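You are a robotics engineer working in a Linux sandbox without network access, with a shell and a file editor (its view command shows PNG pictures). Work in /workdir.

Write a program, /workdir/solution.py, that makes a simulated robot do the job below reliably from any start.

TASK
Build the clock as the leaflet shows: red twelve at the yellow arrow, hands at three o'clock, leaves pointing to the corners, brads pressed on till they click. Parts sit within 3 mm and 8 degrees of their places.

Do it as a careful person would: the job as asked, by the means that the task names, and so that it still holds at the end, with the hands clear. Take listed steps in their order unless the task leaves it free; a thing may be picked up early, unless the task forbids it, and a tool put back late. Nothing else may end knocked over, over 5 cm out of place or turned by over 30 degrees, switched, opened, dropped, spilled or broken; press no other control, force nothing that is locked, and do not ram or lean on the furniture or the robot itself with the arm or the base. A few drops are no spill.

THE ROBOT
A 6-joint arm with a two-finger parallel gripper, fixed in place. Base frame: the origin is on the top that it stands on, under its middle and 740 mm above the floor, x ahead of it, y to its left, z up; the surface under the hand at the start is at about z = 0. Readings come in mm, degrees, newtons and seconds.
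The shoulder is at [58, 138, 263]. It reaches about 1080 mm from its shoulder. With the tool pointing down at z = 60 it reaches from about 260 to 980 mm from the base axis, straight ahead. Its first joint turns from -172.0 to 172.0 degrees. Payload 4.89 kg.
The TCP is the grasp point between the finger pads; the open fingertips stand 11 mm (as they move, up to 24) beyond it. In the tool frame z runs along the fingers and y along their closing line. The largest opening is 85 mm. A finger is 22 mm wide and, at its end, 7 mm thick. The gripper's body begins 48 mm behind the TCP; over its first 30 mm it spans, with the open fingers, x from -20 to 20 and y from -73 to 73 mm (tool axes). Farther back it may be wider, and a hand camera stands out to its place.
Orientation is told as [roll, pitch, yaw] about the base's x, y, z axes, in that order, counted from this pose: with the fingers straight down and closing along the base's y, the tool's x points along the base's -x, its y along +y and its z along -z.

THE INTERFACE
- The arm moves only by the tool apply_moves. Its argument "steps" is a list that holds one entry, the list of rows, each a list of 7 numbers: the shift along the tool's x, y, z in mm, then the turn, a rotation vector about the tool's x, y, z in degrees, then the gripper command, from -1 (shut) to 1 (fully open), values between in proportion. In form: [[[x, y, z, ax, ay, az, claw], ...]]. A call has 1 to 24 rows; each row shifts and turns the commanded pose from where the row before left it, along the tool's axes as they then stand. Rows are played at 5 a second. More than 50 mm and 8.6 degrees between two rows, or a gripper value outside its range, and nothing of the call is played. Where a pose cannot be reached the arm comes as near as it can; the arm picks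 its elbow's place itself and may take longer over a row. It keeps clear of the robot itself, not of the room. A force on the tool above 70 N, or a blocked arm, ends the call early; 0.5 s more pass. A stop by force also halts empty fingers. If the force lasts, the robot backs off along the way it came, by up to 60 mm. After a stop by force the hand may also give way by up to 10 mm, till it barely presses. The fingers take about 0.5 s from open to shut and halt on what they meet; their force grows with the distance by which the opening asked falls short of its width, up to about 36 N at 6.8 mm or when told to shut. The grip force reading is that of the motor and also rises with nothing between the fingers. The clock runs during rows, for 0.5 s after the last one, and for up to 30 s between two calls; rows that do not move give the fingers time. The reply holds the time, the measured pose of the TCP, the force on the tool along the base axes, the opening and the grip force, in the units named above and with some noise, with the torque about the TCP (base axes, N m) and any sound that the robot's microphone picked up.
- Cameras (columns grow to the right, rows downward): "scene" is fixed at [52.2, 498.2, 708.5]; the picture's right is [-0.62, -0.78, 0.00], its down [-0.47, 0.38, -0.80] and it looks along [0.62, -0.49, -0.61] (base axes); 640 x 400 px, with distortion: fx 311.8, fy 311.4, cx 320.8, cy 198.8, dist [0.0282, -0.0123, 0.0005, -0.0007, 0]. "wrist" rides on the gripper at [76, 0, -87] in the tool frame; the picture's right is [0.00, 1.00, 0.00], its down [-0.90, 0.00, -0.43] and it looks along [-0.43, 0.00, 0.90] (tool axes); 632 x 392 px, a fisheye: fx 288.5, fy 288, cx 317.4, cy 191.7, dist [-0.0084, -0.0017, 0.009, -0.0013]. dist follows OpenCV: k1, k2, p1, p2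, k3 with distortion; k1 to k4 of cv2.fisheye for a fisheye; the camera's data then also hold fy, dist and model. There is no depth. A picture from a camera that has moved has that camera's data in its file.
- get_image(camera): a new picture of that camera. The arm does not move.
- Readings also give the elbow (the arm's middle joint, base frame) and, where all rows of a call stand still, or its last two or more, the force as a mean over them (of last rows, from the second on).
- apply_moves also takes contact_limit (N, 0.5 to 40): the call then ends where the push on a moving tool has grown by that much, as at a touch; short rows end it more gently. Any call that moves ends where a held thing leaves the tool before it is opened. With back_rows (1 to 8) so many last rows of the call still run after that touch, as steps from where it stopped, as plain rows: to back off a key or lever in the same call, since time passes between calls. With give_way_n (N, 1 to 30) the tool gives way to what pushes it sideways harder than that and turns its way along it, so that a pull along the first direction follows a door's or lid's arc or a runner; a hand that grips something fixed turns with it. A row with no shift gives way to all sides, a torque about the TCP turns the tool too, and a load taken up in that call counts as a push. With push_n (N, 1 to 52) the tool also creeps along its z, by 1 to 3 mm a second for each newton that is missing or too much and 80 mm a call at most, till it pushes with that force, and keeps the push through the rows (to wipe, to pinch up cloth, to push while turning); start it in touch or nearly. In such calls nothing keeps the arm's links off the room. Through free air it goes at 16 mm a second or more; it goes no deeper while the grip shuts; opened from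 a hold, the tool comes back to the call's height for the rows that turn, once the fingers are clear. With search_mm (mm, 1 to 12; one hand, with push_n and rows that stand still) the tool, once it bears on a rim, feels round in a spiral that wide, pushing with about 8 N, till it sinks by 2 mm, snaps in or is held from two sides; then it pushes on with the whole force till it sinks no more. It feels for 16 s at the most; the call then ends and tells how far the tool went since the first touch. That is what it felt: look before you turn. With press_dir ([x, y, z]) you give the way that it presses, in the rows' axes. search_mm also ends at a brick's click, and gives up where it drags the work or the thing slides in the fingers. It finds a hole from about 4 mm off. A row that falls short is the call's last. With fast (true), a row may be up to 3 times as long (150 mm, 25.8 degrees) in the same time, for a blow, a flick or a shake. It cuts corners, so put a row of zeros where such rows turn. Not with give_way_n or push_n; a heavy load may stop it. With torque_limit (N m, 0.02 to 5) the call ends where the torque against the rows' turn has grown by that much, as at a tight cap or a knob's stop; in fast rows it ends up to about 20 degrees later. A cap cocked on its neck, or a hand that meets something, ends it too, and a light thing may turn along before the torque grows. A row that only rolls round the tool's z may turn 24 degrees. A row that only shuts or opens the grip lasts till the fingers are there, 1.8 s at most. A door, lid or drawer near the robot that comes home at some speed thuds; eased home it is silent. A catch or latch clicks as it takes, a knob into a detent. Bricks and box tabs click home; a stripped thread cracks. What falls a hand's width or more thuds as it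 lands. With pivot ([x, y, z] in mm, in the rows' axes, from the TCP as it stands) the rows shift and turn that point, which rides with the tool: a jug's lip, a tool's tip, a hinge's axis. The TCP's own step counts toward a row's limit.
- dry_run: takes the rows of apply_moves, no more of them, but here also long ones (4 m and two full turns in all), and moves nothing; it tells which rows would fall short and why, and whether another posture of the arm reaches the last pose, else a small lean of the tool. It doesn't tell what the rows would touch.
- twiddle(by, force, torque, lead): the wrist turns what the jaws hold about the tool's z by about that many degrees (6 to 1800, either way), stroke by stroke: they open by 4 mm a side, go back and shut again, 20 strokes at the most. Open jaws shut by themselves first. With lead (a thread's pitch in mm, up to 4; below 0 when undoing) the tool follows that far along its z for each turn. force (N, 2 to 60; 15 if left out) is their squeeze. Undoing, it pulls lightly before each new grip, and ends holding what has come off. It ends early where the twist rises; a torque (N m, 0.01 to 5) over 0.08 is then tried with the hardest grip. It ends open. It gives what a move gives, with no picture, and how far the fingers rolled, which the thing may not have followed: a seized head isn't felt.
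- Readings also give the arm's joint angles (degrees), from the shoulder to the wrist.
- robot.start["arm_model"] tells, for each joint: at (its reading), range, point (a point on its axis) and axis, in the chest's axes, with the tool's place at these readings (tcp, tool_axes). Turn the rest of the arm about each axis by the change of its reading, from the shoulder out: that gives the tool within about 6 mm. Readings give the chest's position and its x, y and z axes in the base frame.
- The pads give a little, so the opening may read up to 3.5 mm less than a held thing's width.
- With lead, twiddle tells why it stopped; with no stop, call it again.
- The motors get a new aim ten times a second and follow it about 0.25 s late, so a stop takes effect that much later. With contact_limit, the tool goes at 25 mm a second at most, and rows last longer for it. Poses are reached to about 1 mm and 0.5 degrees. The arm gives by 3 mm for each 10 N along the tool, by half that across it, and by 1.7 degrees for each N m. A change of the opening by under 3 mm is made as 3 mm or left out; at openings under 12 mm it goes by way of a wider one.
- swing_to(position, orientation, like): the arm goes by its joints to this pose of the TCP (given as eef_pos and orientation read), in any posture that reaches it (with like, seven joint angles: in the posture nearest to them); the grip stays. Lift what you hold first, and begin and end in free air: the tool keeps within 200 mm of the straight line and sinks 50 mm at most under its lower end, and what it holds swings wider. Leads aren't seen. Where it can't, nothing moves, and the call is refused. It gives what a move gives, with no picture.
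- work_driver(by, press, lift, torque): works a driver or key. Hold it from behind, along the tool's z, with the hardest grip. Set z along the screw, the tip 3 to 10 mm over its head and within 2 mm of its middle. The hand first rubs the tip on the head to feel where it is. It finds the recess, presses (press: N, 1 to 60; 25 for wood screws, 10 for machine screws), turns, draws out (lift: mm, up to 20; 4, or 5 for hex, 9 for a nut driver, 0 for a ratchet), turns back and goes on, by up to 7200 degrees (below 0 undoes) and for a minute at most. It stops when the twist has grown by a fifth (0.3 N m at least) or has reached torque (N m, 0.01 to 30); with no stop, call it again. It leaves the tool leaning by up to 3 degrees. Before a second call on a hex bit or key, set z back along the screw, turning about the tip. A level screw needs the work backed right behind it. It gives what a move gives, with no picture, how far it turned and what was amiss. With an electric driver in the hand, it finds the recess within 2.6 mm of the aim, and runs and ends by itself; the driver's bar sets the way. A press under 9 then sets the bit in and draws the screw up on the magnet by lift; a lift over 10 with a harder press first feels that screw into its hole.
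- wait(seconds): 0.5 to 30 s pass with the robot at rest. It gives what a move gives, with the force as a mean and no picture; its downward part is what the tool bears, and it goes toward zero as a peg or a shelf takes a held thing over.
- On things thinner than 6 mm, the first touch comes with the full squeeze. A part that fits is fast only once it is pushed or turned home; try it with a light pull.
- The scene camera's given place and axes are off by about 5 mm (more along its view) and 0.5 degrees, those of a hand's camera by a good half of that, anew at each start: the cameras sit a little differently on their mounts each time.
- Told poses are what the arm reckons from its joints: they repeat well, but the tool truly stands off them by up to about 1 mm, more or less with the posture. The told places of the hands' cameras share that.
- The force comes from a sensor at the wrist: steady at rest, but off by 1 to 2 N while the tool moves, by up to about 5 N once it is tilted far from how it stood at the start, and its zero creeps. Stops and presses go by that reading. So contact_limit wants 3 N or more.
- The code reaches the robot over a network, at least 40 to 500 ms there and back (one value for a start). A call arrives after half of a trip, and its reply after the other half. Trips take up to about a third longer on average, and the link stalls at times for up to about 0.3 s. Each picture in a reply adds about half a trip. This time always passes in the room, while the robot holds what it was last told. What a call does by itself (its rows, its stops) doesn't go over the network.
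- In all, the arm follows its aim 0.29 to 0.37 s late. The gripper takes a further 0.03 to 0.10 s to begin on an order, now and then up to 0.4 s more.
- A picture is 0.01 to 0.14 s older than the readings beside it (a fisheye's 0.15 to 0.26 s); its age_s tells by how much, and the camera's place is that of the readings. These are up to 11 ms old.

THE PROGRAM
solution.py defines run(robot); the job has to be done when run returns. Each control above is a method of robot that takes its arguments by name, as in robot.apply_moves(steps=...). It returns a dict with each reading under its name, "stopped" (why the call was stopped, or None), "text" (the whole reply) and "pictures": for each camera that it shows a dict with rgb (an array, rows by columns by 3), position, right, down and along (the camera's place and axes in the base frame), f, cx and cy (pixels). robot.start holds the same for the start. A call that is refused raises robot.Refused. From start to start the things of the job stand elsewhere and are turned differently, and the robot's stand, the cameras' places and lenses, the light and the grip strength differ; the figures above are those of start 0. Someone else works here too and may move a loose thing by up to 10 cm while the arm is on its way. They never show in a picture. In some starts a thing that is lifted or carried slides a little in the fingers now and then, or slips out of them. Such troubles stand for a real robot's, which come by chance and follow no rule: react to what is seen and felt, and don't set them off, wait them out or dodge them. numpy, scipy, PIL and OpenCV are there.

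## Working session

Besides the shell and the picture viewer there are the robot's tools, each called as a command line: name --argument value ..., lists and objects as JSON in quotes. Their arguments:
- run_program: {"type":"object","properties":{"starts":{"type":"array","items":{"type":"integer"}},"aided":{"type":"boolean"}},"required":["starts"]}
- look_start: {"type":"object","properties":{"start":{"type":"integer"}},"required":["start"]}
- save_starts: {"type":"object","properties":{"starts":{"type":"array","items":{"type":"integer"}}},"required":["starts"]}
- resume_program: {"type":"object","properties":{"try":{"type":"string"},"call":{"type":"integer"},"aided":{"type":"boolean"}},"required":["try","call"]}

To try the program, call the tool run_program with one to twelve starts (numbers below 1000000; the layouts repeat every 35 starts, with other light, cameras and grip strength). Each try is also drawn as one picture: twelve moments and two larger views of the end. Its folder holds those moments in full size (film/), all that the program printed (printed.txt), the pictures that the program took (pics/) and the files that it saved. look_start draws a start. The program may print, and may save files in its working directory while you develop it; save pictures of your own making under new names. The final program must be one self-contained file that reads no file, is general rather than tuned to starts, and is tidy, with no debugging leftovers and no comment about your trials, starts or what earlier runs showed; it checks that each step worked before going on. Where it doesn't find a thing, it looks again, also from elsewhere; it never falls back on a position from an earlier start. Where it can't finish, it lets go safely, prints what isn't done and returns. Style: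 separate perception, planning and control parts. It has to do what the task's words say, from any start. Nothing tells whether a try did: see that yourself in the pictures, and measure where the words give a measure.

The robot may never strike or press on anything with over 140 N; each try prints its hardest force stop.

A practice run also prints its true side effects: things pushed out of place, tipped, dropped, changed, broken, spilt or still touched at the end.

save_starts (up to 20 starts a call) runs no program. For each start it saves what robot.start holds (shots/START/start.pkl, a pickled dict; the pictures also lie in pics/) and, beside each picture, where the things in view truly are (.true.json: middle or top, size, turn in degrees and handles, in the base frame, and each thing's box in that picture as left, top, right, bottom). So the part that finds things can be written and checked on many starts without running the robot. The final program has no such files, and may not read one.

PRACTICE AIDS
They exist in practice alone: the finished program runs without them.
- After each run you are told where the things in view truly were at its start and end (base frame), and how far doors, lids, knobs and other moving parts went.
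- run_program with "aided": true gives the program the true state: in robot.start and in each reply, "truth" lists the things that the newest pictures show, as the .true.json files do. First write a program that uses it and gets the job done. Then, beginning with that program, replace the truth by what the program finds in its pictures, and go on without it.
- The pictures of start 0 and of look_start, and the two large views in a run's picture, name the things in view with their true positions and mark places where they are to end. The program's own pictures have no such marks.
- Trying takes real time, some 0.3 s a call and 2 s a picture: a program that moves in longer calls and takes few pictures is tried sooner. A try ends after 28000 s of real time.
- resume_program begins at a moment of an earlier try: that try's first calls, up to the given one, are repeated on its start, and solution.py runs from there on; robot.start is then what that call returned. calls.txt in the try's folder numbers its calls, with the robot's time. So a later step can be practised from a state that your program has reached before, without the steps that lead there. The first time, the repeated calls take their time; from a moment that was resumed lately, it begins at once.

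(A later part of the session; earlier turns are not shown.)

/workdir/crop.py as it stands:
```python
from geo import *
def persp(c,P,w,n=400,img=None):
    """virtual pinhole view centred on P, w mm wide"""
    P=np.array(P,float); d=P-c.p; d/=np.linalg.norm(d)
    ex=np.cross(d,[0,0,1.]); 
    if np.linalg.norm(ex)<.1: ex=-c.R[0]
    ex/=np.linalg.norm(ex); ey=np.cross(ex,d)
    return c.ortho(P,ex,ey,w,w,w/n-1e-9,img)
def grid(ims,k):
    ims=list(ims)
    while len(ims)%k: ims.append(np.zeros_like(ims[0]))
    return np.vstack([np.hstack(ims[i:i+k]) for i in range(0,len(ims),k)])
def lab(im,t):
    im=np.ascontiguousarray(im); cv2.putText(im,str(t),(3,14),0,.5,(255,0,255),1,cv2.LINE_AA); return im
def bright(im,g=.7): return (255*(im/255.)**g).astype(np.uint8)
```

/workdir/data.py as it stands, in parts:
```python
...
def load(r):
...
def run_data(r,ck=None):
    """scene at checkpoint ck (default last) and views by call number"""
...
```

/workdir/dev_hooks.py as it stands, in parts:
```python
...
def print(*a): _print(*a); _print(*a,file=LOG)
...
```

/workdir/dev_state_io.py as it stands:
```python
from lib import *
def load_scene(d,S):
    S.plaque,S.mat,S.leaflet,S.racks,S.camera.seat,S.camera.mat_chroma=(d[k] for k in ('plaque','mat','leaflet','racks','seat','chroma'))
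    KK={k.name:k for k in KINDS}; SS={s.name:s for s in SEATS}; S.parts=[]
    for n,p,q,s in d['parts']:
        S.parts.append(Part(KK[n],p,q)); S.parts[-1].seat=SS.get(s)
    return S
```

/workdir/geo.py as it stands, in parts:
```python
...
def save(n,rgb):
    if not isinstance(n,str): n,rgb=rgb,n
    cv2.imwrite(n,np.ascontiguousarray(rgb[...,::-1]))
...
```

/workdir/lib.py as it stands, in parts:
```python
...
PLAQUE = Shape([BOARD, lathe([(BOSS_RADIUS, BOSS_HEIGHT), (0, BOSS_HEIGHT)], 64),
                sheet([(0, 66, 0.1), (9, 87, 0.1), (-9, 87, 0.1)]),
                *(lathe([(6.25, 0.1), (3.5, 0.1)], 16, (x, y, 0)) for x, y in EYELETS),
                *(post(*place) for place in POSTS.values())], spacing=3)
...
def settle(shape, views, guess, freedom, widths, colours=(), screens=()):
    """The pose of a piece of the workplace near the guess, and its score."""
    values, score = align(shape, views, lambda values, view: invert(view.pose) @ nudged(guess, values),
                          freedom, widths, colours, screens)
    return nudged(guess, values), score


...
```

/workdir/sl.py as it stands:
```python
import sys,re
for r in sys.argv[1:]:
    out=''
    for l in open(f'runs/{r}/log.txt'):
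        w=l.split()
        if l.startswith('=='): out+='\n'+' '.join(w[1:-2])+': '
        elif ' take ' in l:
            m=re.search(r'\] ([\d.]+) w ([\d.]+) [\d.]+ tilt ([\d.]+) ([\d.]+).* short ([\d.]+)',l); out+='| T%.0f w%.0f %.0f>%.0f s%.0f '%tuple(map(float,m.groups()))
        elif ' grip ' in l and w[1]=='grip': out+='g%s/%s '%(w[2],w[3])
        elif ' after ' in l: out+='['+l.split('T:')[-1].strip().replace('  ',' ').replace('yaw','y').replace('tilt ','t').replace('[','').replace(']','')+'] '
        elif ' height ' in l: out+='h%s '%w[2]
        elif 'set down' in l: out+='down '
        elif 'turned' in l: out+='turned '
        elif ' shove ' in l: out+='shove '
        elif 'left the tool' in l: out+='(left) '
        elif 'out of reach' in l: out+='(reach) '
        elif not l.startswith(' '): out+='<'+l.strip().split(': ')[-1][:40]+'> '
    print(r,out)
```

View /workdir/runs/054_start108/film.png

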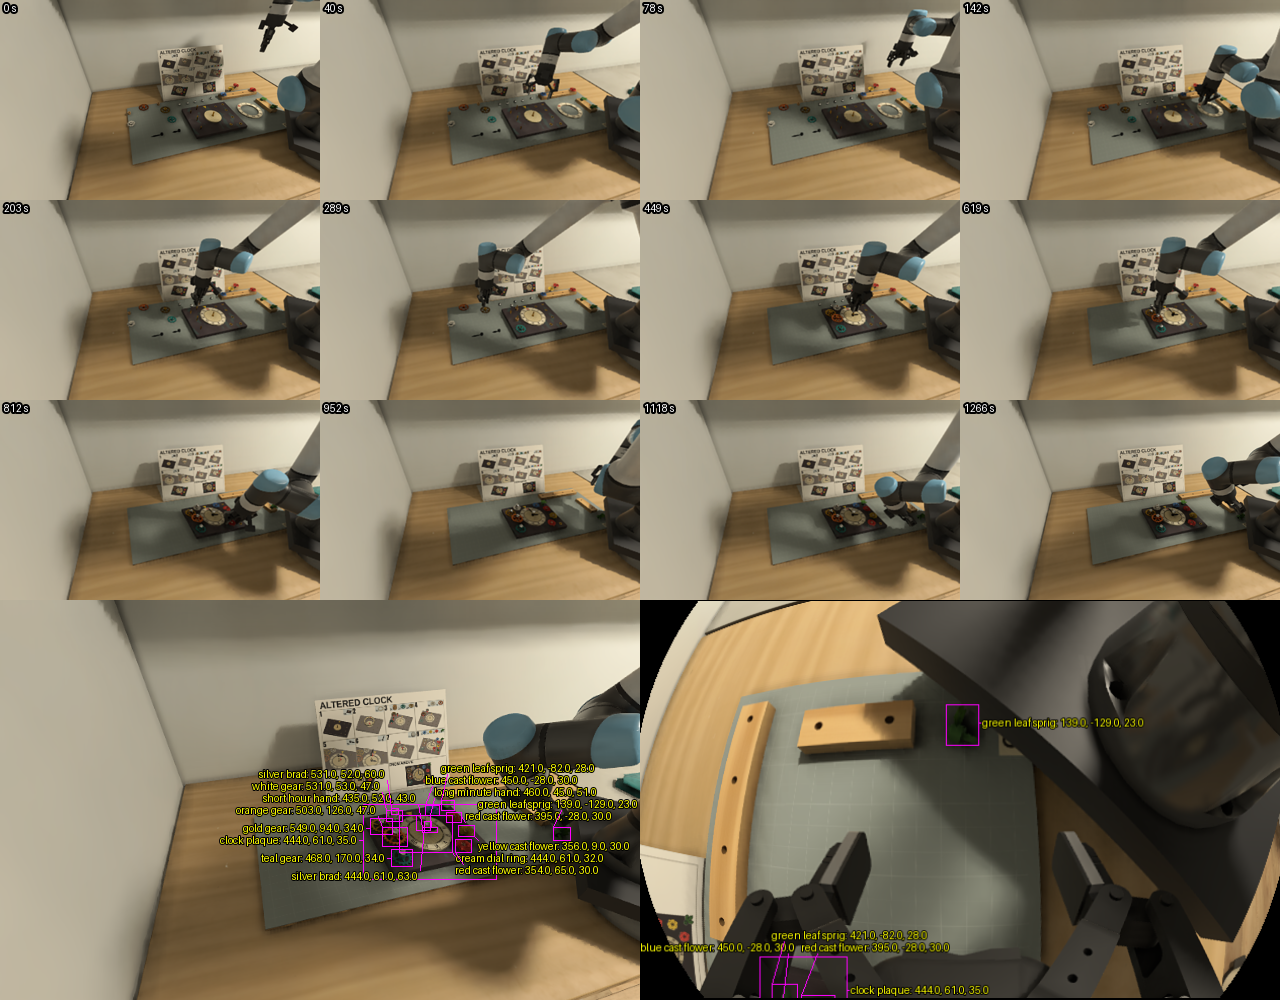

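```bash
cd /workdir && sed -n '/^== #564/,/no way/p' runs/054_start108/log.txt | cut -c1-330; echo; sed -n '/^== #559/,/did not go/p' runs/054_start110/log.txt | cut -c1-300 | head -50; cat src/k_arm.py
```

```text
== #564 lower leaves t=868 cpu=171/320MB
    571 take leaf sprig [ 187.98 -178.54   26.2 ] 0.0 w 42.78 5.5 tilt 18.0 17.86 tip [-3.08 11.26  4.41] short 0.18
   #573 dry row 11, 12, 13, 14, 15, 16, 17, 18, 19 (row 11: the arm would meet the robot's body; short by 0.0 mm and 3.0 d
    577 measure 1.38 [-0.02  0.12  0.31] 0.06
    577 measured [-0.65  0.54 -0.2 ] [ 0.49 -0.    1.49] T:[-0.6  0.7  0. ] yaw+1.9 tilt 0/0
   #582  [188.0, -189.9, 51.8] F [-0.8, -1.0, 0.5] op 34.8 0.1 {'stopped in row 4': 'the held thing left the tool; the commanded pose is now the measured one'}
   #583  [188.5, -189.8, 51.8] F [-0.9, -0.7, -0.2] op 29.9 1.0 {'stopped in row 4': 'the held thing left the tool; the commanded pose is now the measured one'}
    583 grip 29.9 1.0 [ 0.06 -0.4  -0.68]
lower leaves: the part has slipped out of the fingers
lower leaves: there is no way to grip the part

== #559 lower red flower t=974 cpu=168/322MB
    566 take red flower [ 380.48 -341.84   16.64] 180.0 w 35 5.5 tilt 42.0 60.0 tip [-6.58  0.    8.1 ] short 0.0
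    570 measure 1.42 [-0.11  0.06  0.63] 0.0
    570 gap -0.72
    570 measured [-0.11  0.06  0.63] [ 0. -0.  0.] T:[ 0.6 -0.2  0.7] yaw+0.0 tilt 180/180
    572 grip 34.8 27.8 [-0.06 -0.02  0.01]
    577 set down [623.13 196.87  23.74] 77.9
    586 take red flower [627.43 203.22  15.46] 51.41 w 35 5.5 tilt 27.42 23.98 tip [-0.   -1.83  7.89] short 0.0
    591 measure 1.33 [-0.07  0.12  0.13] 1.05
    591 gap -2.5
    591 measured [ 0.24 -0.07 -0.  ] [ 0.78  0.61 -0.35] T:[ 0.7 -0.8  1.1] yaw+0.0 tilt 55/52
    593 grip 34.3 24.4 [0.03 0.03 0.15]
    597 plaque 0.65 [-0.15  0.01  0.  ] 
    600 plaque 0.55 [0.11 0.18 0.  ] 
    600 before T:[ 0.8 -0.8 -1. ] yaw+0.0 tilt 3/0
    600 in hand 0.53 0.53 [-0.   -0.07 -0.78] -0.0 [ 0.18 -0.07 -0.89] [-0.   -0.68 -0.  ]
    600 stem 0.99 [-0.5  -0.6  -0.62]
    600 after  T:[-0.2 -0.1 -2.1] yaw+0.0 tilt 3/0
    603 above [-0.12  0.19]
    604 height 19.47 1.6 [ 1.   2.2 -0.7]
    605 height 19.47 1.6 [ 1.   2.2 -0.7]
    606 height 19.47 1.6 [ 0.8  2.2 -0.8]
    607 height 19.47 1.6 [ 0.8  2.1 -0.9]
    608 height 19.47 1.6 [ 1.   2.1 -0.5]
    612 plaque 0.59 [0.08 0.   0.  ] 
    615 plaque 0.54 [-0.16 -0.12  0.  ] 
    615 before T:[-0.1 -0.3 -2.1] yaw+0.0 tilt 3/0
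    615 in hand 0.54 0.55 [ 0.   -0.02  1.15] -0.0 [ 0.13 -0.01  1.06] [-0.   -0.44 -0.  ]
    615 stem 0.98 [-0.38 -0.2  -0.47]
    615 after  T:[-0.2 -0.1 -1.3] yaw+0.0 tilt 3/0
    618 above [-0.04 -0.44]
   #619 {'contact_limit': 4} [350.0, 63.7, 76.0] F [0.4, 2.5, -0.3] op 34.3 24.5 {'out of reach, approached as far as the arm can': "row 7 (row 7: the arm would meet the robot's body; short by 3.0 mm and 0.0 degrees)"}
    619 height 19.75 1.6 [ 0.4  2.5 -0.3]
   #620 {'contact_limit': 7} [350.0, 63.7, 76.0] F [0.2, 2.5, -0.2] op 34.3 23.9 {'out of reach, approached as far as the arm can': "row 7 (row 7: the arm would meet the robot's body; short by 3.0 mm and 0.0 degrees)"}
    620 height 19.75 1.6 [ 0.2  2.5 -0.2]
   #621 {'contact_limit': 10} [350.0, 63.7, 76.0] F [0.5, 2.2, 0.0] op 34.3 24.0 {'out of reach, approached as far as the arm can': "row 7 (row 7: the arm would meet the robot's body; short by 3.0 mm and 0.0 degrees)"}
    621 height 19.75 1.6 [0.5 2.2 0. ]
   #622 {'contact_limit': 10} [350.0, 63.7, 76.0] F [0.3, 2.5, -0.1] op 34.3 24.3 {'out of reach, approached as far as the arm can': "row 7 (row 7: the arm would meet the robot's body; short by 3.0 mm and 0.0 degrees)"}
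    622 height 19.75 1.6 [ 0.3  2.5 -0.1]
   #623 {'contact_limit': 10} [350.0, 63.7, 76.0] F [0.4, 2.1, -0.1] op 34.3 23.8 {'out of reach, approached as far as the arm can': "row 7 (row 7: the arm would meet the robot's body; short by 3.0 mm and 0.0 degrees)"}
    623 height 19.75 1.6 [ 0.4  2.1 -0.1]
    627 plaque 0.58 [ 0.07 -0.03  0.  ] 
    630 plaque 0.53 [0.05 0.2  0.  ] 
    630 before T:[-0.2 -0.6 -1.5] yaw+0.0 tilt 3/0
    630 in hand 0.52 0.52 [0.   0.02 0.5 ] 0.0 [0.15 0.02 0.39] [-0.   -0.55 -0.  ]
    630 stem 0.99 [-0.37  0.21 -0.47]
    630 after  T:[-0.6 -0.8 -1.4] yaw+0.0 tilt 3/0
    633 above [ 1.08 -0.66]
    634 height 19.57 1.6 [ 1.7  3.  -0.5]
    635 height 19.57 1.6 [ 1.7  3.1 -0.5]
# ======================================================================================
# Control: moving the arm and the jaws.
# ======================================================================================

class Arm:
    """Plays lists of tool poses on the robot and keeps its latest readings."""

    ROWS_PER_CALL = 24
    STEP, TURN = 44.0, 7.6
    GRAIN = np.array([1, 1, 1, 0.5, 0.5, 0.5])    # the arm moves by whole multiples of these

    def __init__(self, robot):
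        self.robot = robot
        self.reply, self.clicks = robot.start, 0
        self.claw = float(np.clip(2 * robot.start["opening"] / WIDEST - 1, -1, 1))

    @property
    def tool(self):
        rotation = Rotation.from_euler("xyz", self.reply["orientation"], degrees=True)
        return pose(self.reply["eef_pos"], rotation.as_matrix() @ TOOL_DOWN)

    @property
    def opening(self):
        return self.reply["opening"]

    @property
    def force(self):
        return np.array(self.reply["force"])

    def holds(self, width):
        """Whether the jaws press on something that is at least this wide."""
        return self.opening > width and self.reply["finger_force"] > 0.8

    @property
    def stopped(self):
        return bool(self.reply["stopped"]) or any("out of reach" in key for key in self.reply)

    @property
    def jolted(self):
        """Whether the robot stopped for a thing that has only stirred in the jaws."""
        return "left the tool" in self.reply["text"] and self.holds(2)

    def row(self, start, goal):
        change = np.hstack([apply(invert(start), goal[:3, 3]), turn_between(start, goal)])
        return (change / self.GRAIN).round() * self.GRAIN

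    def subdivided(self, poses, step):
        """The way from the present pose through these, in steps that fit into one row each."""
        way = []
        for start, goal in zip([self.tool, *poses], poses):
            count = int(max(distance(start, goal) / step,
                            np.linalg.norm(turn_between(start, goal)) / self.TURN)) + 1
            way += [blend(start, goal, k / count) for k in range(1, count + 1)]
        return way

    def rows(self, way):
        rows, last = [], self.tool
        for goal in way:
            row = self.row(last, goal)
            rows.append([*row.tolist(), self.claw])
            last = last @ nudged(np.eye(4), row)
        return rows

    def still(self, count):
        return [[0.0] * 6 + [self.claw]] * count

    def play(self, rows, **options):
        """Plays the rows; False if the robot stopped on the way."""
        for k in range(0, len(rows), self.ROWS_PER_CALL):
            self.reply = self.robot.apply_moves(steps=[rows[k:k + self.ROWS_PER_CALL]], **options)
            self.clicks += any(sound in str(self.reply.get("heard")) for sound in ("snap", "click"))
            if self.stopped:
                return False
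        return True

    def can_follow(self, poses):
        """Whether the robot itself finds all of these poses in reach, one after the other."""
        poses = poses[::-(len(poses) // self.ROWS_PER_CALL + 1)][::-1]
        rows = [[*self.row(a, b).tolist(), self.claw] for a, b in zip([self.tool, *poses], poses)]
        return "would fall short" not in self.robot.dry_run(steps=[rows])

    def move(self, poses, step=STEP, rest=2, **options):
        """Moves through the poses; False if the robot is stopped on the way by more than a jolt."""
        for _ in range(8):
            way = self.subdivided(poses, step)
            if self.play(self.rows(way) + self.still(rest), **options):
                return True
            if not self.jolted:
                break
            gone = np.argmin([distance(self.tool, T) + np.linalg.norm(turn_between(self.tool, T))
                              for T in way])
            poses = way[min(gone + 1, len(way) - 1):]
        return False

    def reach(self, goal, step=STEP, **options):
        """Moves straight to the goal, and then by what is still amiss."""
        for _ in range(3):
            if not self.move([goal], step, 1, **options):
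                return False
            if (np.abs(apply(invert(self.tool), goal[:3, 3])) < 0.6).all():
                break
        return True

    def lift(self, height):
        return self.move([shifted(self.tool, height * Z)], 12, 0)

    def feel_to(self, goal, step=2.5, force=4):
        """Moves slowly to the goal; True if the tool touches something on the way."""
        return not self.move([goal], step, 0, contact_limit=force)

    def press(self, force):
        """Pushes straight down with this force."""
        down = self.tool[:3, :3].T @ -Z
        self.play(self.still(6), push_n=force, press_dir=down.tolist())

    def set_opening(self, opening):
        self.claw = float(np.clip(2 * opening / WIDEST - 1, -1, 1))
        self.play(self.still(4))

    def squeeze(self, openings):
        """Shuts the jaws to one opening after the other, and a step more if they press on nothing."""
        for opening in openings:
            self.set_opening(opening)
        if opening > 20 and not self.holds(0):
            self.set_opening(opening - 3)

    def picture(self, camera):
        reply = self.robot.get_image(camera="wrist")
        return View(camera, reply["pictures"]["wrist"], self.tool, self.opening)
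```

```bash
cd /workdir; sed -n '/^class Handle/,/^class Kind/p' src/c_parts.py; sed -n '/^RING = /,/^TEAL/p;/^PLAQUE_HALF/,$p' src/c_parts.py
```

```text
class Handle:
    """Where the jaws can take a part: closing along its y turned by any of the sides, round a point
    that lies the offset along that line. They bear on upright lines: (across, bottom, top).

    A handle that is taken endways closes along the part's z instead."""

    def __init__(self, width, lines, sides=range(0, 360, 15), offset=0.0, awkward=0.0, endways=False):
        self.width, self.offset, self.awkward = width, offset, awkward
        self.sides = spins(sides) @ pose(rotation=turn(X, 90 * endways))
        self.lines = [np.array([(across, offset, z) for z in np.arange(bottom + 0.25, top, 0.5)])
                      for across, bottom, top in lines]


class Kind:
RING = Kind("dial ring", [("cream", tube(43.5, 62, 0, 8, 72))],
            [Handle(20, [(0, 0, 8)], offset=52)])
TWELVE = (0, 53, 8)
BOBBIN = Kind("bobbin", [("wood", tube(BORE, 8, 0, 13))], [Handle(16, [(0, 0, 13)])])
TEAL_GEAR, GOLD_GEAR = gear("teal", 16.3, 20.7, 23.8), gear("gold", 20.2, 24.6, 27.7)
PLAQUE_HALF, PLAQUE_THICKNESS = (130, 95), 20
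BOSS_RADIUS, BOSS_HEIGHT, DIAL_HEIGHT = 43, 6, 7
POSTS = {"teal": (-95.4, -58.0, 18), "gold": (-97.3, 52.2, 18), "white": (-55.1, 69.1, 31),
         "orange": (-88.4, -3.0, 31), "arbor": (0, 0, 34.5)}
EYELETS = [(60, 67.6), (98, 27), (98, -27), (60, -67.6), (108, 74.6), (108, -74.6)]


def rectangle(half, height=0):
    return [(sx * half[0], sy * half[1], height) for sx, sy in ((-1, -1), (1, -1), (1, 1), (-1, 1))]


def post(x, y, height):
    return lathe([(3, 0), (3, height - 2), (1.6, height), (0, height)], 12, (x, y, 0))


BOARD = box((*np.negative(PLAQUE_HALF), -PLAQUE_THICKNESS), (*PLAQUE_HALF, 0))
PLAQUE = Shape([BOARD, lathe([(BOSS_RADIUS, BOSS_HEIGHT), (0, BOSS_HEIGHT)], 64),
                sheet([(0, 66, 0.1), (9, 87, 0.1), (-9, 87, 0.1)]),
                *(lathe([(6.25, 0.1), (3.5, 0.1)], 16, (x, y, 0)) for x, y in EYELETS),
                *(post(*place) for place in POSTS.values())], spacing=3)
PLAQUE_SOLID = [BOARD, rod(BOSS_RADIUS, 0, BOSS_HEIGHT + 1, 48),
                *(post(*place) for place in POSTS.values())]
ARROW = (0, 80, 0)


class Seat:
    """A part's place on the plaque; entry is how far above it the part first engages."""

    def __init__(self, name, kind, place, height, entry, yaw=None):
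        self.name, self.kind, self.entry, self.any_turn = name, kind, entry, yaw is None
        self.pose = pose((*place[:2], height), turn(Z, yaw or 0))


def on_post(name, kind, post_name, height, yaw=None):
    return Seat(name, kind, POSTS[post_name], height, POSTS[post_name][2] - height, yaw)


# The seats in the leaflet's order.
SEATS = [
    Seat("dial ring", RING, (0, 0), 0, BOSS_HEIGHT + 3, yaw=0),
    on_post("bobbin for the white gear", BOBBIN, "white", 0),
    on_post("bobbin for the orange gear", BOBBIN, "orange", 0),
    on_post("teal gear", TEAL_GEAR, "teal", 0),
    on_post("gold gear", GOLD_GEAR, "gold", 0),
    on_post("white gear", WHITE_GEAR, "white", 13),
    on_post("orange gear", ORANGE_GEAR, "orange", 13),
    on_post("hour hand", HOUR_HAND, "arbor", 10, yaw=-90),
    on_post("minute hand", MINUTE_HAND, "arbor", 19, yaw=0),
    on_post("brad of the teal gear", BRAD, "teal", 13),
    on_post("brad of the gold gear", BRAD, "gold", 13),
    on_post("brad of the white gear", BRAD, "white", 26),
    on_post("brad of the orange gear", BRAD, "orange", 26),
    on_post("brad of the hands", BRAD, "arbor", 29.5),
    Seat("blue flower", BLUE_FLOWER, EYELETS[0], 0, STEM),
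    Seat("upper red flower", RED_FLOWER, EYELETS[1], 0, STEM),
    Seat("yellow flower", YELLOW_FLOWER, EYELETS[2], 0, STEM),
    Seat("lower red flower", RED_FLOWER, EYELETS[3], 0, STEM),
    Seat("upper leaves", SPRIG, EYELETS[4], 0, STEM, yaw=-47),
    Seat("lower leaves", SPRIG, EYELETS[5], 0, STEM, yaw=-133),
]
FREE_SWING = 120    # how far a sprig can be turned in its eyelet before it meets a flower
# The seats that are looked at once more at the end, in groups that lie close together.
AUDITS = [[SEATS[k] for k in group] for group in ((0, 7, 8), (14, 15, 18), (16, 17, 19))]

# The workplace: a mat, two wooden racks on it, and the leaflet leaning at its far edge.
MAT_HALF, MAT_TOP = (420, 170), 8.0
MAT = Shape([sheet(rectangle(MAT_HALF))], spacing=6)
RACK_HALVES, RACK_HEIGHT = [(125, 20), (55, 20)], 18.0
RACKS = [Shape([sheet(rectangle(half))], spacing=3) for half in RACK_HALVES]
LEAFLET_HALF, LEAFLET_LEAN = (210.5, 151), 29
LEAFLET = Shape([(sheet(rectangle(LEAFLET_HALF)) + (0, LEAFLET_HALF[1], 0))
                 @ turn(X, 90 - LEAFLET_LEAN).T + 6 * Z], spacing=6)


def rack_solid(half):
    return box((-half[0], -half[1], -RACK_HEIGHT), (*half, 0))
```

```bash
cd /workdir && python3 sl.py $(ls runs | awk -F_ '$1>=44 && $1!=47 && $1!=51 && $1!=52 && $1!=53') 2>/dev/null | grep "leaves" | tr '|' '\n' | grep "^ T" | sed 's/\[[^]]*\]/[]/g' | sort -k2,2 -k1,1 | awk '{$1=$1};1' | cut -c1-120 | awk '{printf "%s%s", $0, (NR%2? "   ||   ":"\n")}'
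```

```text
T0 w16 0>0 s0 <the part does not seem to lie as it did>   ||   T0 w16 0>0 s0 g12.0/38.1 (left) [] h1.62
T0 w16 0>0 s0 g12.8/14.5 turned   ||   T0 w16 0>0 s0 g12.8/9.1 [] h2.59
T0 w16 0>0 s0 g13.1/12.0 turned   ||   T0 w16 0>0 s0 g13.1/6.5 turned
T0 w16 0>0 s0 g13.1/6.9 turned   ||   T0 w16 0>0 s0 g13.1/7.3 [] h1.97
T0 w16 0>0 s0 g13.1/7.9 turned   ||   T0 w16 0>0 s0 g13.1/8.8 turned
T0 w16 0>0 s0 g13.2/7.9 turned   ||   T0 w16 0>0 s0 g13.2/8.1 turned
T0 w16 0>0 s0 g13.2/8.1 turned   ||   T0 w16 0>0 s0 g13.2/8.6 turned
T0 w16 0>0 s0 g13.2/8.6 turned   ||   T0 w16 0>0 s0 g13.2/8.8 [] h2.0
T0 w16 0>0 s0 g13.2/8.8 turned   ||   T0 w16 0>0 s0 g13.2/9.1 turned
T0 w16 0>0 s0 g13.3/5.9 turned   ||   T0 w16 0>0 s0 g13.3/8.6 turned
T0 w16 0>0 s0 g13.5/7.5 turned   ||   T0 w16 0>0 s0 g13.5/7.9 turned
T0 w16 0>0 s0 g13.5/8.9 turned   ||   T0 w16 0>0 s0 g13.6/6.0 [] h1.42
T0 w16 0>0 s0 g13.6/6.4 [] h1.37   ||   T0 w16 0>0 s0 g13.6/6.5 turned
T0 w16 0>0 s0 g13.6/7.2 turned   ||   T0 w16 0>0 s0 g13.6/8.3 turned
T0 w16 0>0 s0 g13.7/4.7 turned   ||   T0 w16 0>0 s0 g13.7/5.9 turned
T0 w16 0>0 s0 g13.7/6.3 [] h1.53   ||   T0 w16 0>0 s0 g13.7/7.4 [] h1.21
T0 w16 0>0 s0 g13.7/7.4 turned   ||   T0 w16 0>0 s0 g13.7/8.0 turned
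T0 w16 12>12 s0 g13.1/6.7 turned   ||   T0 w16 12>12 s0 g13.2/10.7 turned
T0 w16 12>12 s0 g13.3/5.9 turned   ||   T0 w16 12>12 s0 g13.4/6.5 turned
T0 w16 12>12 s0 g13.5/10.0 [] h13.47 [] h13.34 [] h1.89   ||   T0 w16 12>12 s0 g13.5/7.2 turned
T0 w16 12>12 s0 g13.6/5.2 turned   ||   T0 w16 12>12 s0 g13.6/6.8 turned
T0 w16 12>12 s0 g13.7/6.2 [] h14.93 [] down <the part did not go into its seat>   ||   T0 w16 12>12 s0 g13.7/8.5 turned
T0 w16 12>12 s3 <the part does not seem to lie as it did>   ||   T0 w16 6>6 s0 g13.2/7.1 turned
T0 w16 6>6 s0 g13.2/8.0 turned   ||   T0 w16 6>6 s0 g13.7/7.8 [] h1.13
T171 w16 21>60 s0 g13.1/10.7 down   ||   T171 w16 21>60 s0 g13.7/6.0 down
T172 w16 22>60 s0 g13.5/7.8 down   ||   T23 w16 18>6 s1 g13.7/7.3 [] h1.72
T60 w16 18>18 s0 g13.6/8.4 down   ||   T60 w16 24>6 s0 g13.1/6.5 down
T89 w28 7>0 s0 g22.4/10.6 down   ||   T91 w3 16>0 s0 g2.0/13.5 down
T0 w40 12>12 s0 (left) g32.1/3.7 [] h1.96   ||   T0 w40 18>18 s0 g31.6/4.1 [] h1.56
T0 w40 18>18 s0 g31.6/4.3 [] down <the part did not go into its seat>   ||   T0 w40 24>24 s0 g30.4/3.1 [] h1.28
T37 w40 5>36 s6 g45.2/0.2 <the jaws did not close on the part as pl>   ||   T40 w40 28>42 s5 (left) (left) g31.8/2.2 (left) <the part has slipped out of the fingers>
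T81 w40 7>12 s0 <the part does not seem to lie as it did>   ||   T90 w40 7>0 s0 g31.8/2.7 down
T0 w43 18>18 s0 (left) (left) g29.9/1.0 <the part has slipped out of the fingers> <there is no way to grip the part> <th   ||   T0 w43 18>18 s0 (left) g31.6/4.8 [] h1.84
T0 w43 18>18 s0 (left) g33.2/1.9 [] h2.73   ||   T0 w43 18>18 s0 (left) g33.5/1.5 [] h1.38
T0 w43 18>18 s0 (left) g34.4/3.8 [] h2.35   ||   T0 w43 18>18 s0 g32.9/2.1 [] h1.82
T0 w43 18>18 s0 g33.1/2.5 [] h0.92   ||   T0 w43 18>18 s0 g33.1/2.6 [] h2.09
T0 w43 18>18 s0 g33.3/1.5 [] h2.38   ||   T0 w43 18>18 s0 g33.3/2.2 [] h0.93
T0 w43 18>18 s0 g33.3/2.3 [] h1.86   ||   T0 w43 18>18 s0 g33.3/2.4 [] h1.5
T0 w43 18>18 s0 g33.5/2.6 [] h1.54   ||   T0 w43 18>18 s0 g33.6/1.7 [] h0.83
T0 w43 18>18 s0 g33.6/2.0 [] h1.86   ||   T0 w43 18>18 s0 g33.6/2.3 [] h2.29
T0 w43 18>18 s0 g33.6/2.9 [] h1.01   ||   T0 w43 18>18 s1 (left) g30.8/4.0 [] h1.85
T0 w43 18>18 s1 (left) g33.1/2.3 [] h1.78   ||   T0 w43 18>18 s1 g32.9/3.2 [] h1.45
T0 w43 24>24 s0 (left) g33.1/1.2 <the part has slipped out of the fingers> shove   ||   T0 w43 24>24 s0 g33.1/2.0 [] [] h8.88 h2.18
T0 w43 36>36 s1 g33.6/3.8 [] h1.98   ||   T33 w43 31>36 s5 g33.2/1.7 [] [] [] down <the part did not go into its seat>
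T38 w43 14>36 s5 g34.0/1.4 [] h5.02   ||   T66 w43 18>48 s7 g34.4/4.2 [] h14.77 <the part is not in its seat>
T89 w43 13>12 s0 g33.2/1.8 down   ||   T89 w43 1>0 s0 g32.7/2.5 down
T89 w43 26>24 s0 (left) g33.2/2.2 down   ||   T89 w43 3>0 s0 g33.1/2.1 (left) down
T89 w43 53>36 s7 (left) (left) g34.0/3.5 [] h6.12   ||   T89 w43 59>30 s7 g32.9/2.7 [] h6.06
T89 w43 59>30 s8 (left) g34.1/2.4 (left) <the part has slipped out of the fingers>   ||   T89 w43 60>30 s3 g32.8/2.0 [] down <the part did not go into its seat>
T89 w43 60>30 s4 g33.5/1.9 [] h4.58   ||   T90 w43 1>0 s0 g33.1/2.2 down
T90 w43 30>60 s7 g32.6/3.1 [] h12.35 [] h8.0   ||   T90 w43 3>0 s0 (left) g33.2/2.4 (left) down <FAILED the lower leaves could not be put>
T90 w43 42>48 s6 g32.4/3.1 [] h7.19   ||   T90 w43 42>48 s8 (left) g33.3/2.0 [] down <the part did not go into its seat>
T90 w43 42>48 s8 g33.1/1.9 [] h6.47   ||   T90 w43 48>42 s7 g33.3/2.9 [] h6.04
T90 w43 48>42 s8 (left) (left) g30.9/6.4 [] h12.35 [] h10.72 h7.02   ||   T90 w43 48>42 s8 g32.8/2.5 [] h9.5
T90 w43 49>42 s8 g32.7/2.1 [] h11.62 h8.42 <the part is not in its seat>   ||   T90 w43 4>0 s0 g34.9/4.8 (left) down
T90 w43 54>36 s7 (left) (left) g31.6/8.7 [] [] h4.81   ||   T90 w43 54>36 s7 g33.2/1.7 [] h7.96
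T90 w43 54>36 s7 g33.2/2.4 [] h7.42   ||   T90 w43 54>36 s8 g32.8/2.5 [] h7.16
T90 w43 5>0 s0 g33.3/0.9 down   ||   T90 w43 60>30 s3 g29.6/1.0 <the part has slipped out of the fingers>
T90 w43 60>30 s3 g32.8/3.0 [] down <the part did not go into its seat>   ||   T90 w43 60>30 s3 g32.8/3.0 [] down <the part did not go into its seat>
T90 w43 60>30 s3 g33.2/4.3 [] down <the part did not go into its seat>   ||   T90 w43 60>30 s4 (left) g32.8/2.3 [] down <the part did not go into its seat>
T90 w43 60>30 s4 g32.8/2.1 [] h3.7   ||   T90 w43 60>30 s5 (left) g33.1/2.2 [] h4.58
T90 w43 60>30 s6 (left) g33.3/1.9 [] h4.56   ||   T90 w43 60>30 s6 g33.6/1.9 [] h10.7 h7.0
T90 w43 60>30 s8 (left) (left) (left) g32.0/6.2 (left) <the part has slipped out of the fingers>   ||   T90 w43 60>30 s8 (left) g32.4/2.5 [] down <the part did not go into its seat>
T90 w43 60>30 s8 (left) g33.6/2.4 [] [] h8.91   ||   T90 w43 60>30 s8 (left) g34.1/2.4 (left) <the part has slipped out of the fingers>
T90 w43 60>30 s8 g32.4/2.4 [] down <the part did not go into its seat>   ||   T91 w43 2>0 s0 (left) g33.3/1.8 down
T91 w43 37>54 s7 g33.1/2.9 (left) <the part has slipped out of the fingers>   ||   T91 w43 49>42 s7 (left) g33.1/2.2 [] h7.36
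T91 w43 61>30 s4 g33.2/2.9 [] (left) h5.76   ||   T91 w43 61>30 s7 g34.7/4.0 (left) <the part has slipped out of the fingers>
T93 w43 63>30 s8 g32.8/1.9 [] down <the part did not go into its seat>   ||   T0 w44 18>18 s0 (left) (left) (left) g32.4/3.1 (left) <the part has slipped out of the fingers>
T0 w44 18>18 s0 (left) g35.6/6.0 [] [] h2.65   ||   T0 w44 18>18 s0 (left) g36.0/4.8 [] h13.12 [] h12.17 [] h11.91 [] h4.0
T0 w44 18>18 s0 g35.2/6.9 [] down <the part did not go into its seat>   ||   T0 w44 18>18 s0 g36.0/5.4 [] [] h6.62
T0 w44 18>18 s0 g36.4/6.5 [] [] h13.46 [] h12.68 [] h13.01 [] down <the part did not go into its seat>   ||   T0 w44 18>18 s0 g36.4/7.6 [] h1.87
T0 w44 18>18 s0 g36.5/7.6 [] h1.42   ||   T0 w44 24>24 s0 (left) g34.1/2.2 [] h11.94 [] h2.64 <the part is not in its seat>
T0 w44 54>54 s0 g34.7/0.9 <the part has slipped out of the fingers>   ||   T37 w44 21>30 s2 g35.1/8.8 (left) <the part has slipped out of the fingers>
T57 w44 46>12 s0 g35.5/7.6 (left) down   ||   T66 w44 42>18 s0 <the part does not seem to lie as it did>
T66 w44 42>24 s5 (left) g34.9/9.4 [] h6.44   ||   T66 w44 43>24 s5 (reach) g55.9/0.0 <the jaws did not close on the part as pl>
T67 w44 20>48 s6 g36.0/5.8 [] h6.86   ||   T67 w44 36>12 s0 (left) (left) g36.0/9.5 (left) <the part has slipped out of the fingers>
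T67 w44 49>18 s3 (left) g36.0/5.6 [] h11.36 h3.46   ||   T68 w44 20>48 s7 g35.6/6.0 (left) down <the part did not go into its seat>
T68 w44 24>48 s6 <the part does not seem to lie as it did>   ||   T90 w44 11>6 s0 g32.1/2.8 down
T90 w44 43>48 s6 g36.5/5.8 down <the part did not go into its seat>   ||   T91 w44 8>6 s0 g35.6/5.4 down
T171 w6 43>48 s0 g5.5/3.6 down   ||   T171 w6 49>42 s0 g4.5/38.0 down
T172 w6 43>48 s0 g4.8/18.8 down   ||   T89 w6 3>0 s0 g5.1/5.9 down
```

```bash
cd /workdir && cat > t_b.py <<'EOF'
import lib; lib.note=lambda *a:None
from data import *
for r in ['054_start112','054_start99','054_start85','054_start105','054_start106','054_start108','054_start110','054_start113','050_start76','050_start63','050_start91']:
    C,L=pickle.load(open(f'runs/{r}/ck.pkl','rb')); S,V=run_data(r,min(C))
    if r.endswith('112'): save('v/a.png',grid([lab(cv2.resize(V[n].rgb,None,fx=.4,fy=.4),str(n)) for n in V.numbers],5))
    print(r,[round(settle(PLAQUE,[V[n]],S.plaque,[.1,.1,0,0,0,0],(.3,))[1],2) for n in V.numbers[3:10]])
EOF
OMP_NUM_THREADS=1 python3 t_b.py | sed 's/np.float64//g'
```

```text
054_start112 [(0.11), (0.1), (0.08), (0.13), (0.15), (0.07)]
054_start99 [(0.75), (0.76), (0.69), (0.76), (0.7), (0.75), 0.0]
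054_start85 [(0.77), (0.76), (0.75), (0.78), (0.68), (0.72), 0.0]
054_start105 [(0.81), (0.81), (0.81), (0.81), (0.71), (0.8), 0.0]
054_start106 [(0.76), (0.79), (0.78), (0.76), (0.64), (0.78), 0.0]
054_start108 [(0.82), (0.82), (0.83), (0.8), (0.71), (0.83), 0.0]
054_start110 [(0.83), (0.84), (0.83), (0.81), (0.68), (0.78), 0.0]
054_start113 [(0.84), (0.87), (0.85), (0.85), (0.76), (0.85), 0.0]
050_start76 [(0.78), (0.81), (0.76), (0.79), (0.78), (0.77), 0.0]
050_start63 [(0.8), (0.81), (0.81), (0.81), (0.7), (0.8), 0.0]
050_start91 [(0.78), (0.8), (0.79), (0.79), (0.73), (0.75), (0.68)]
```

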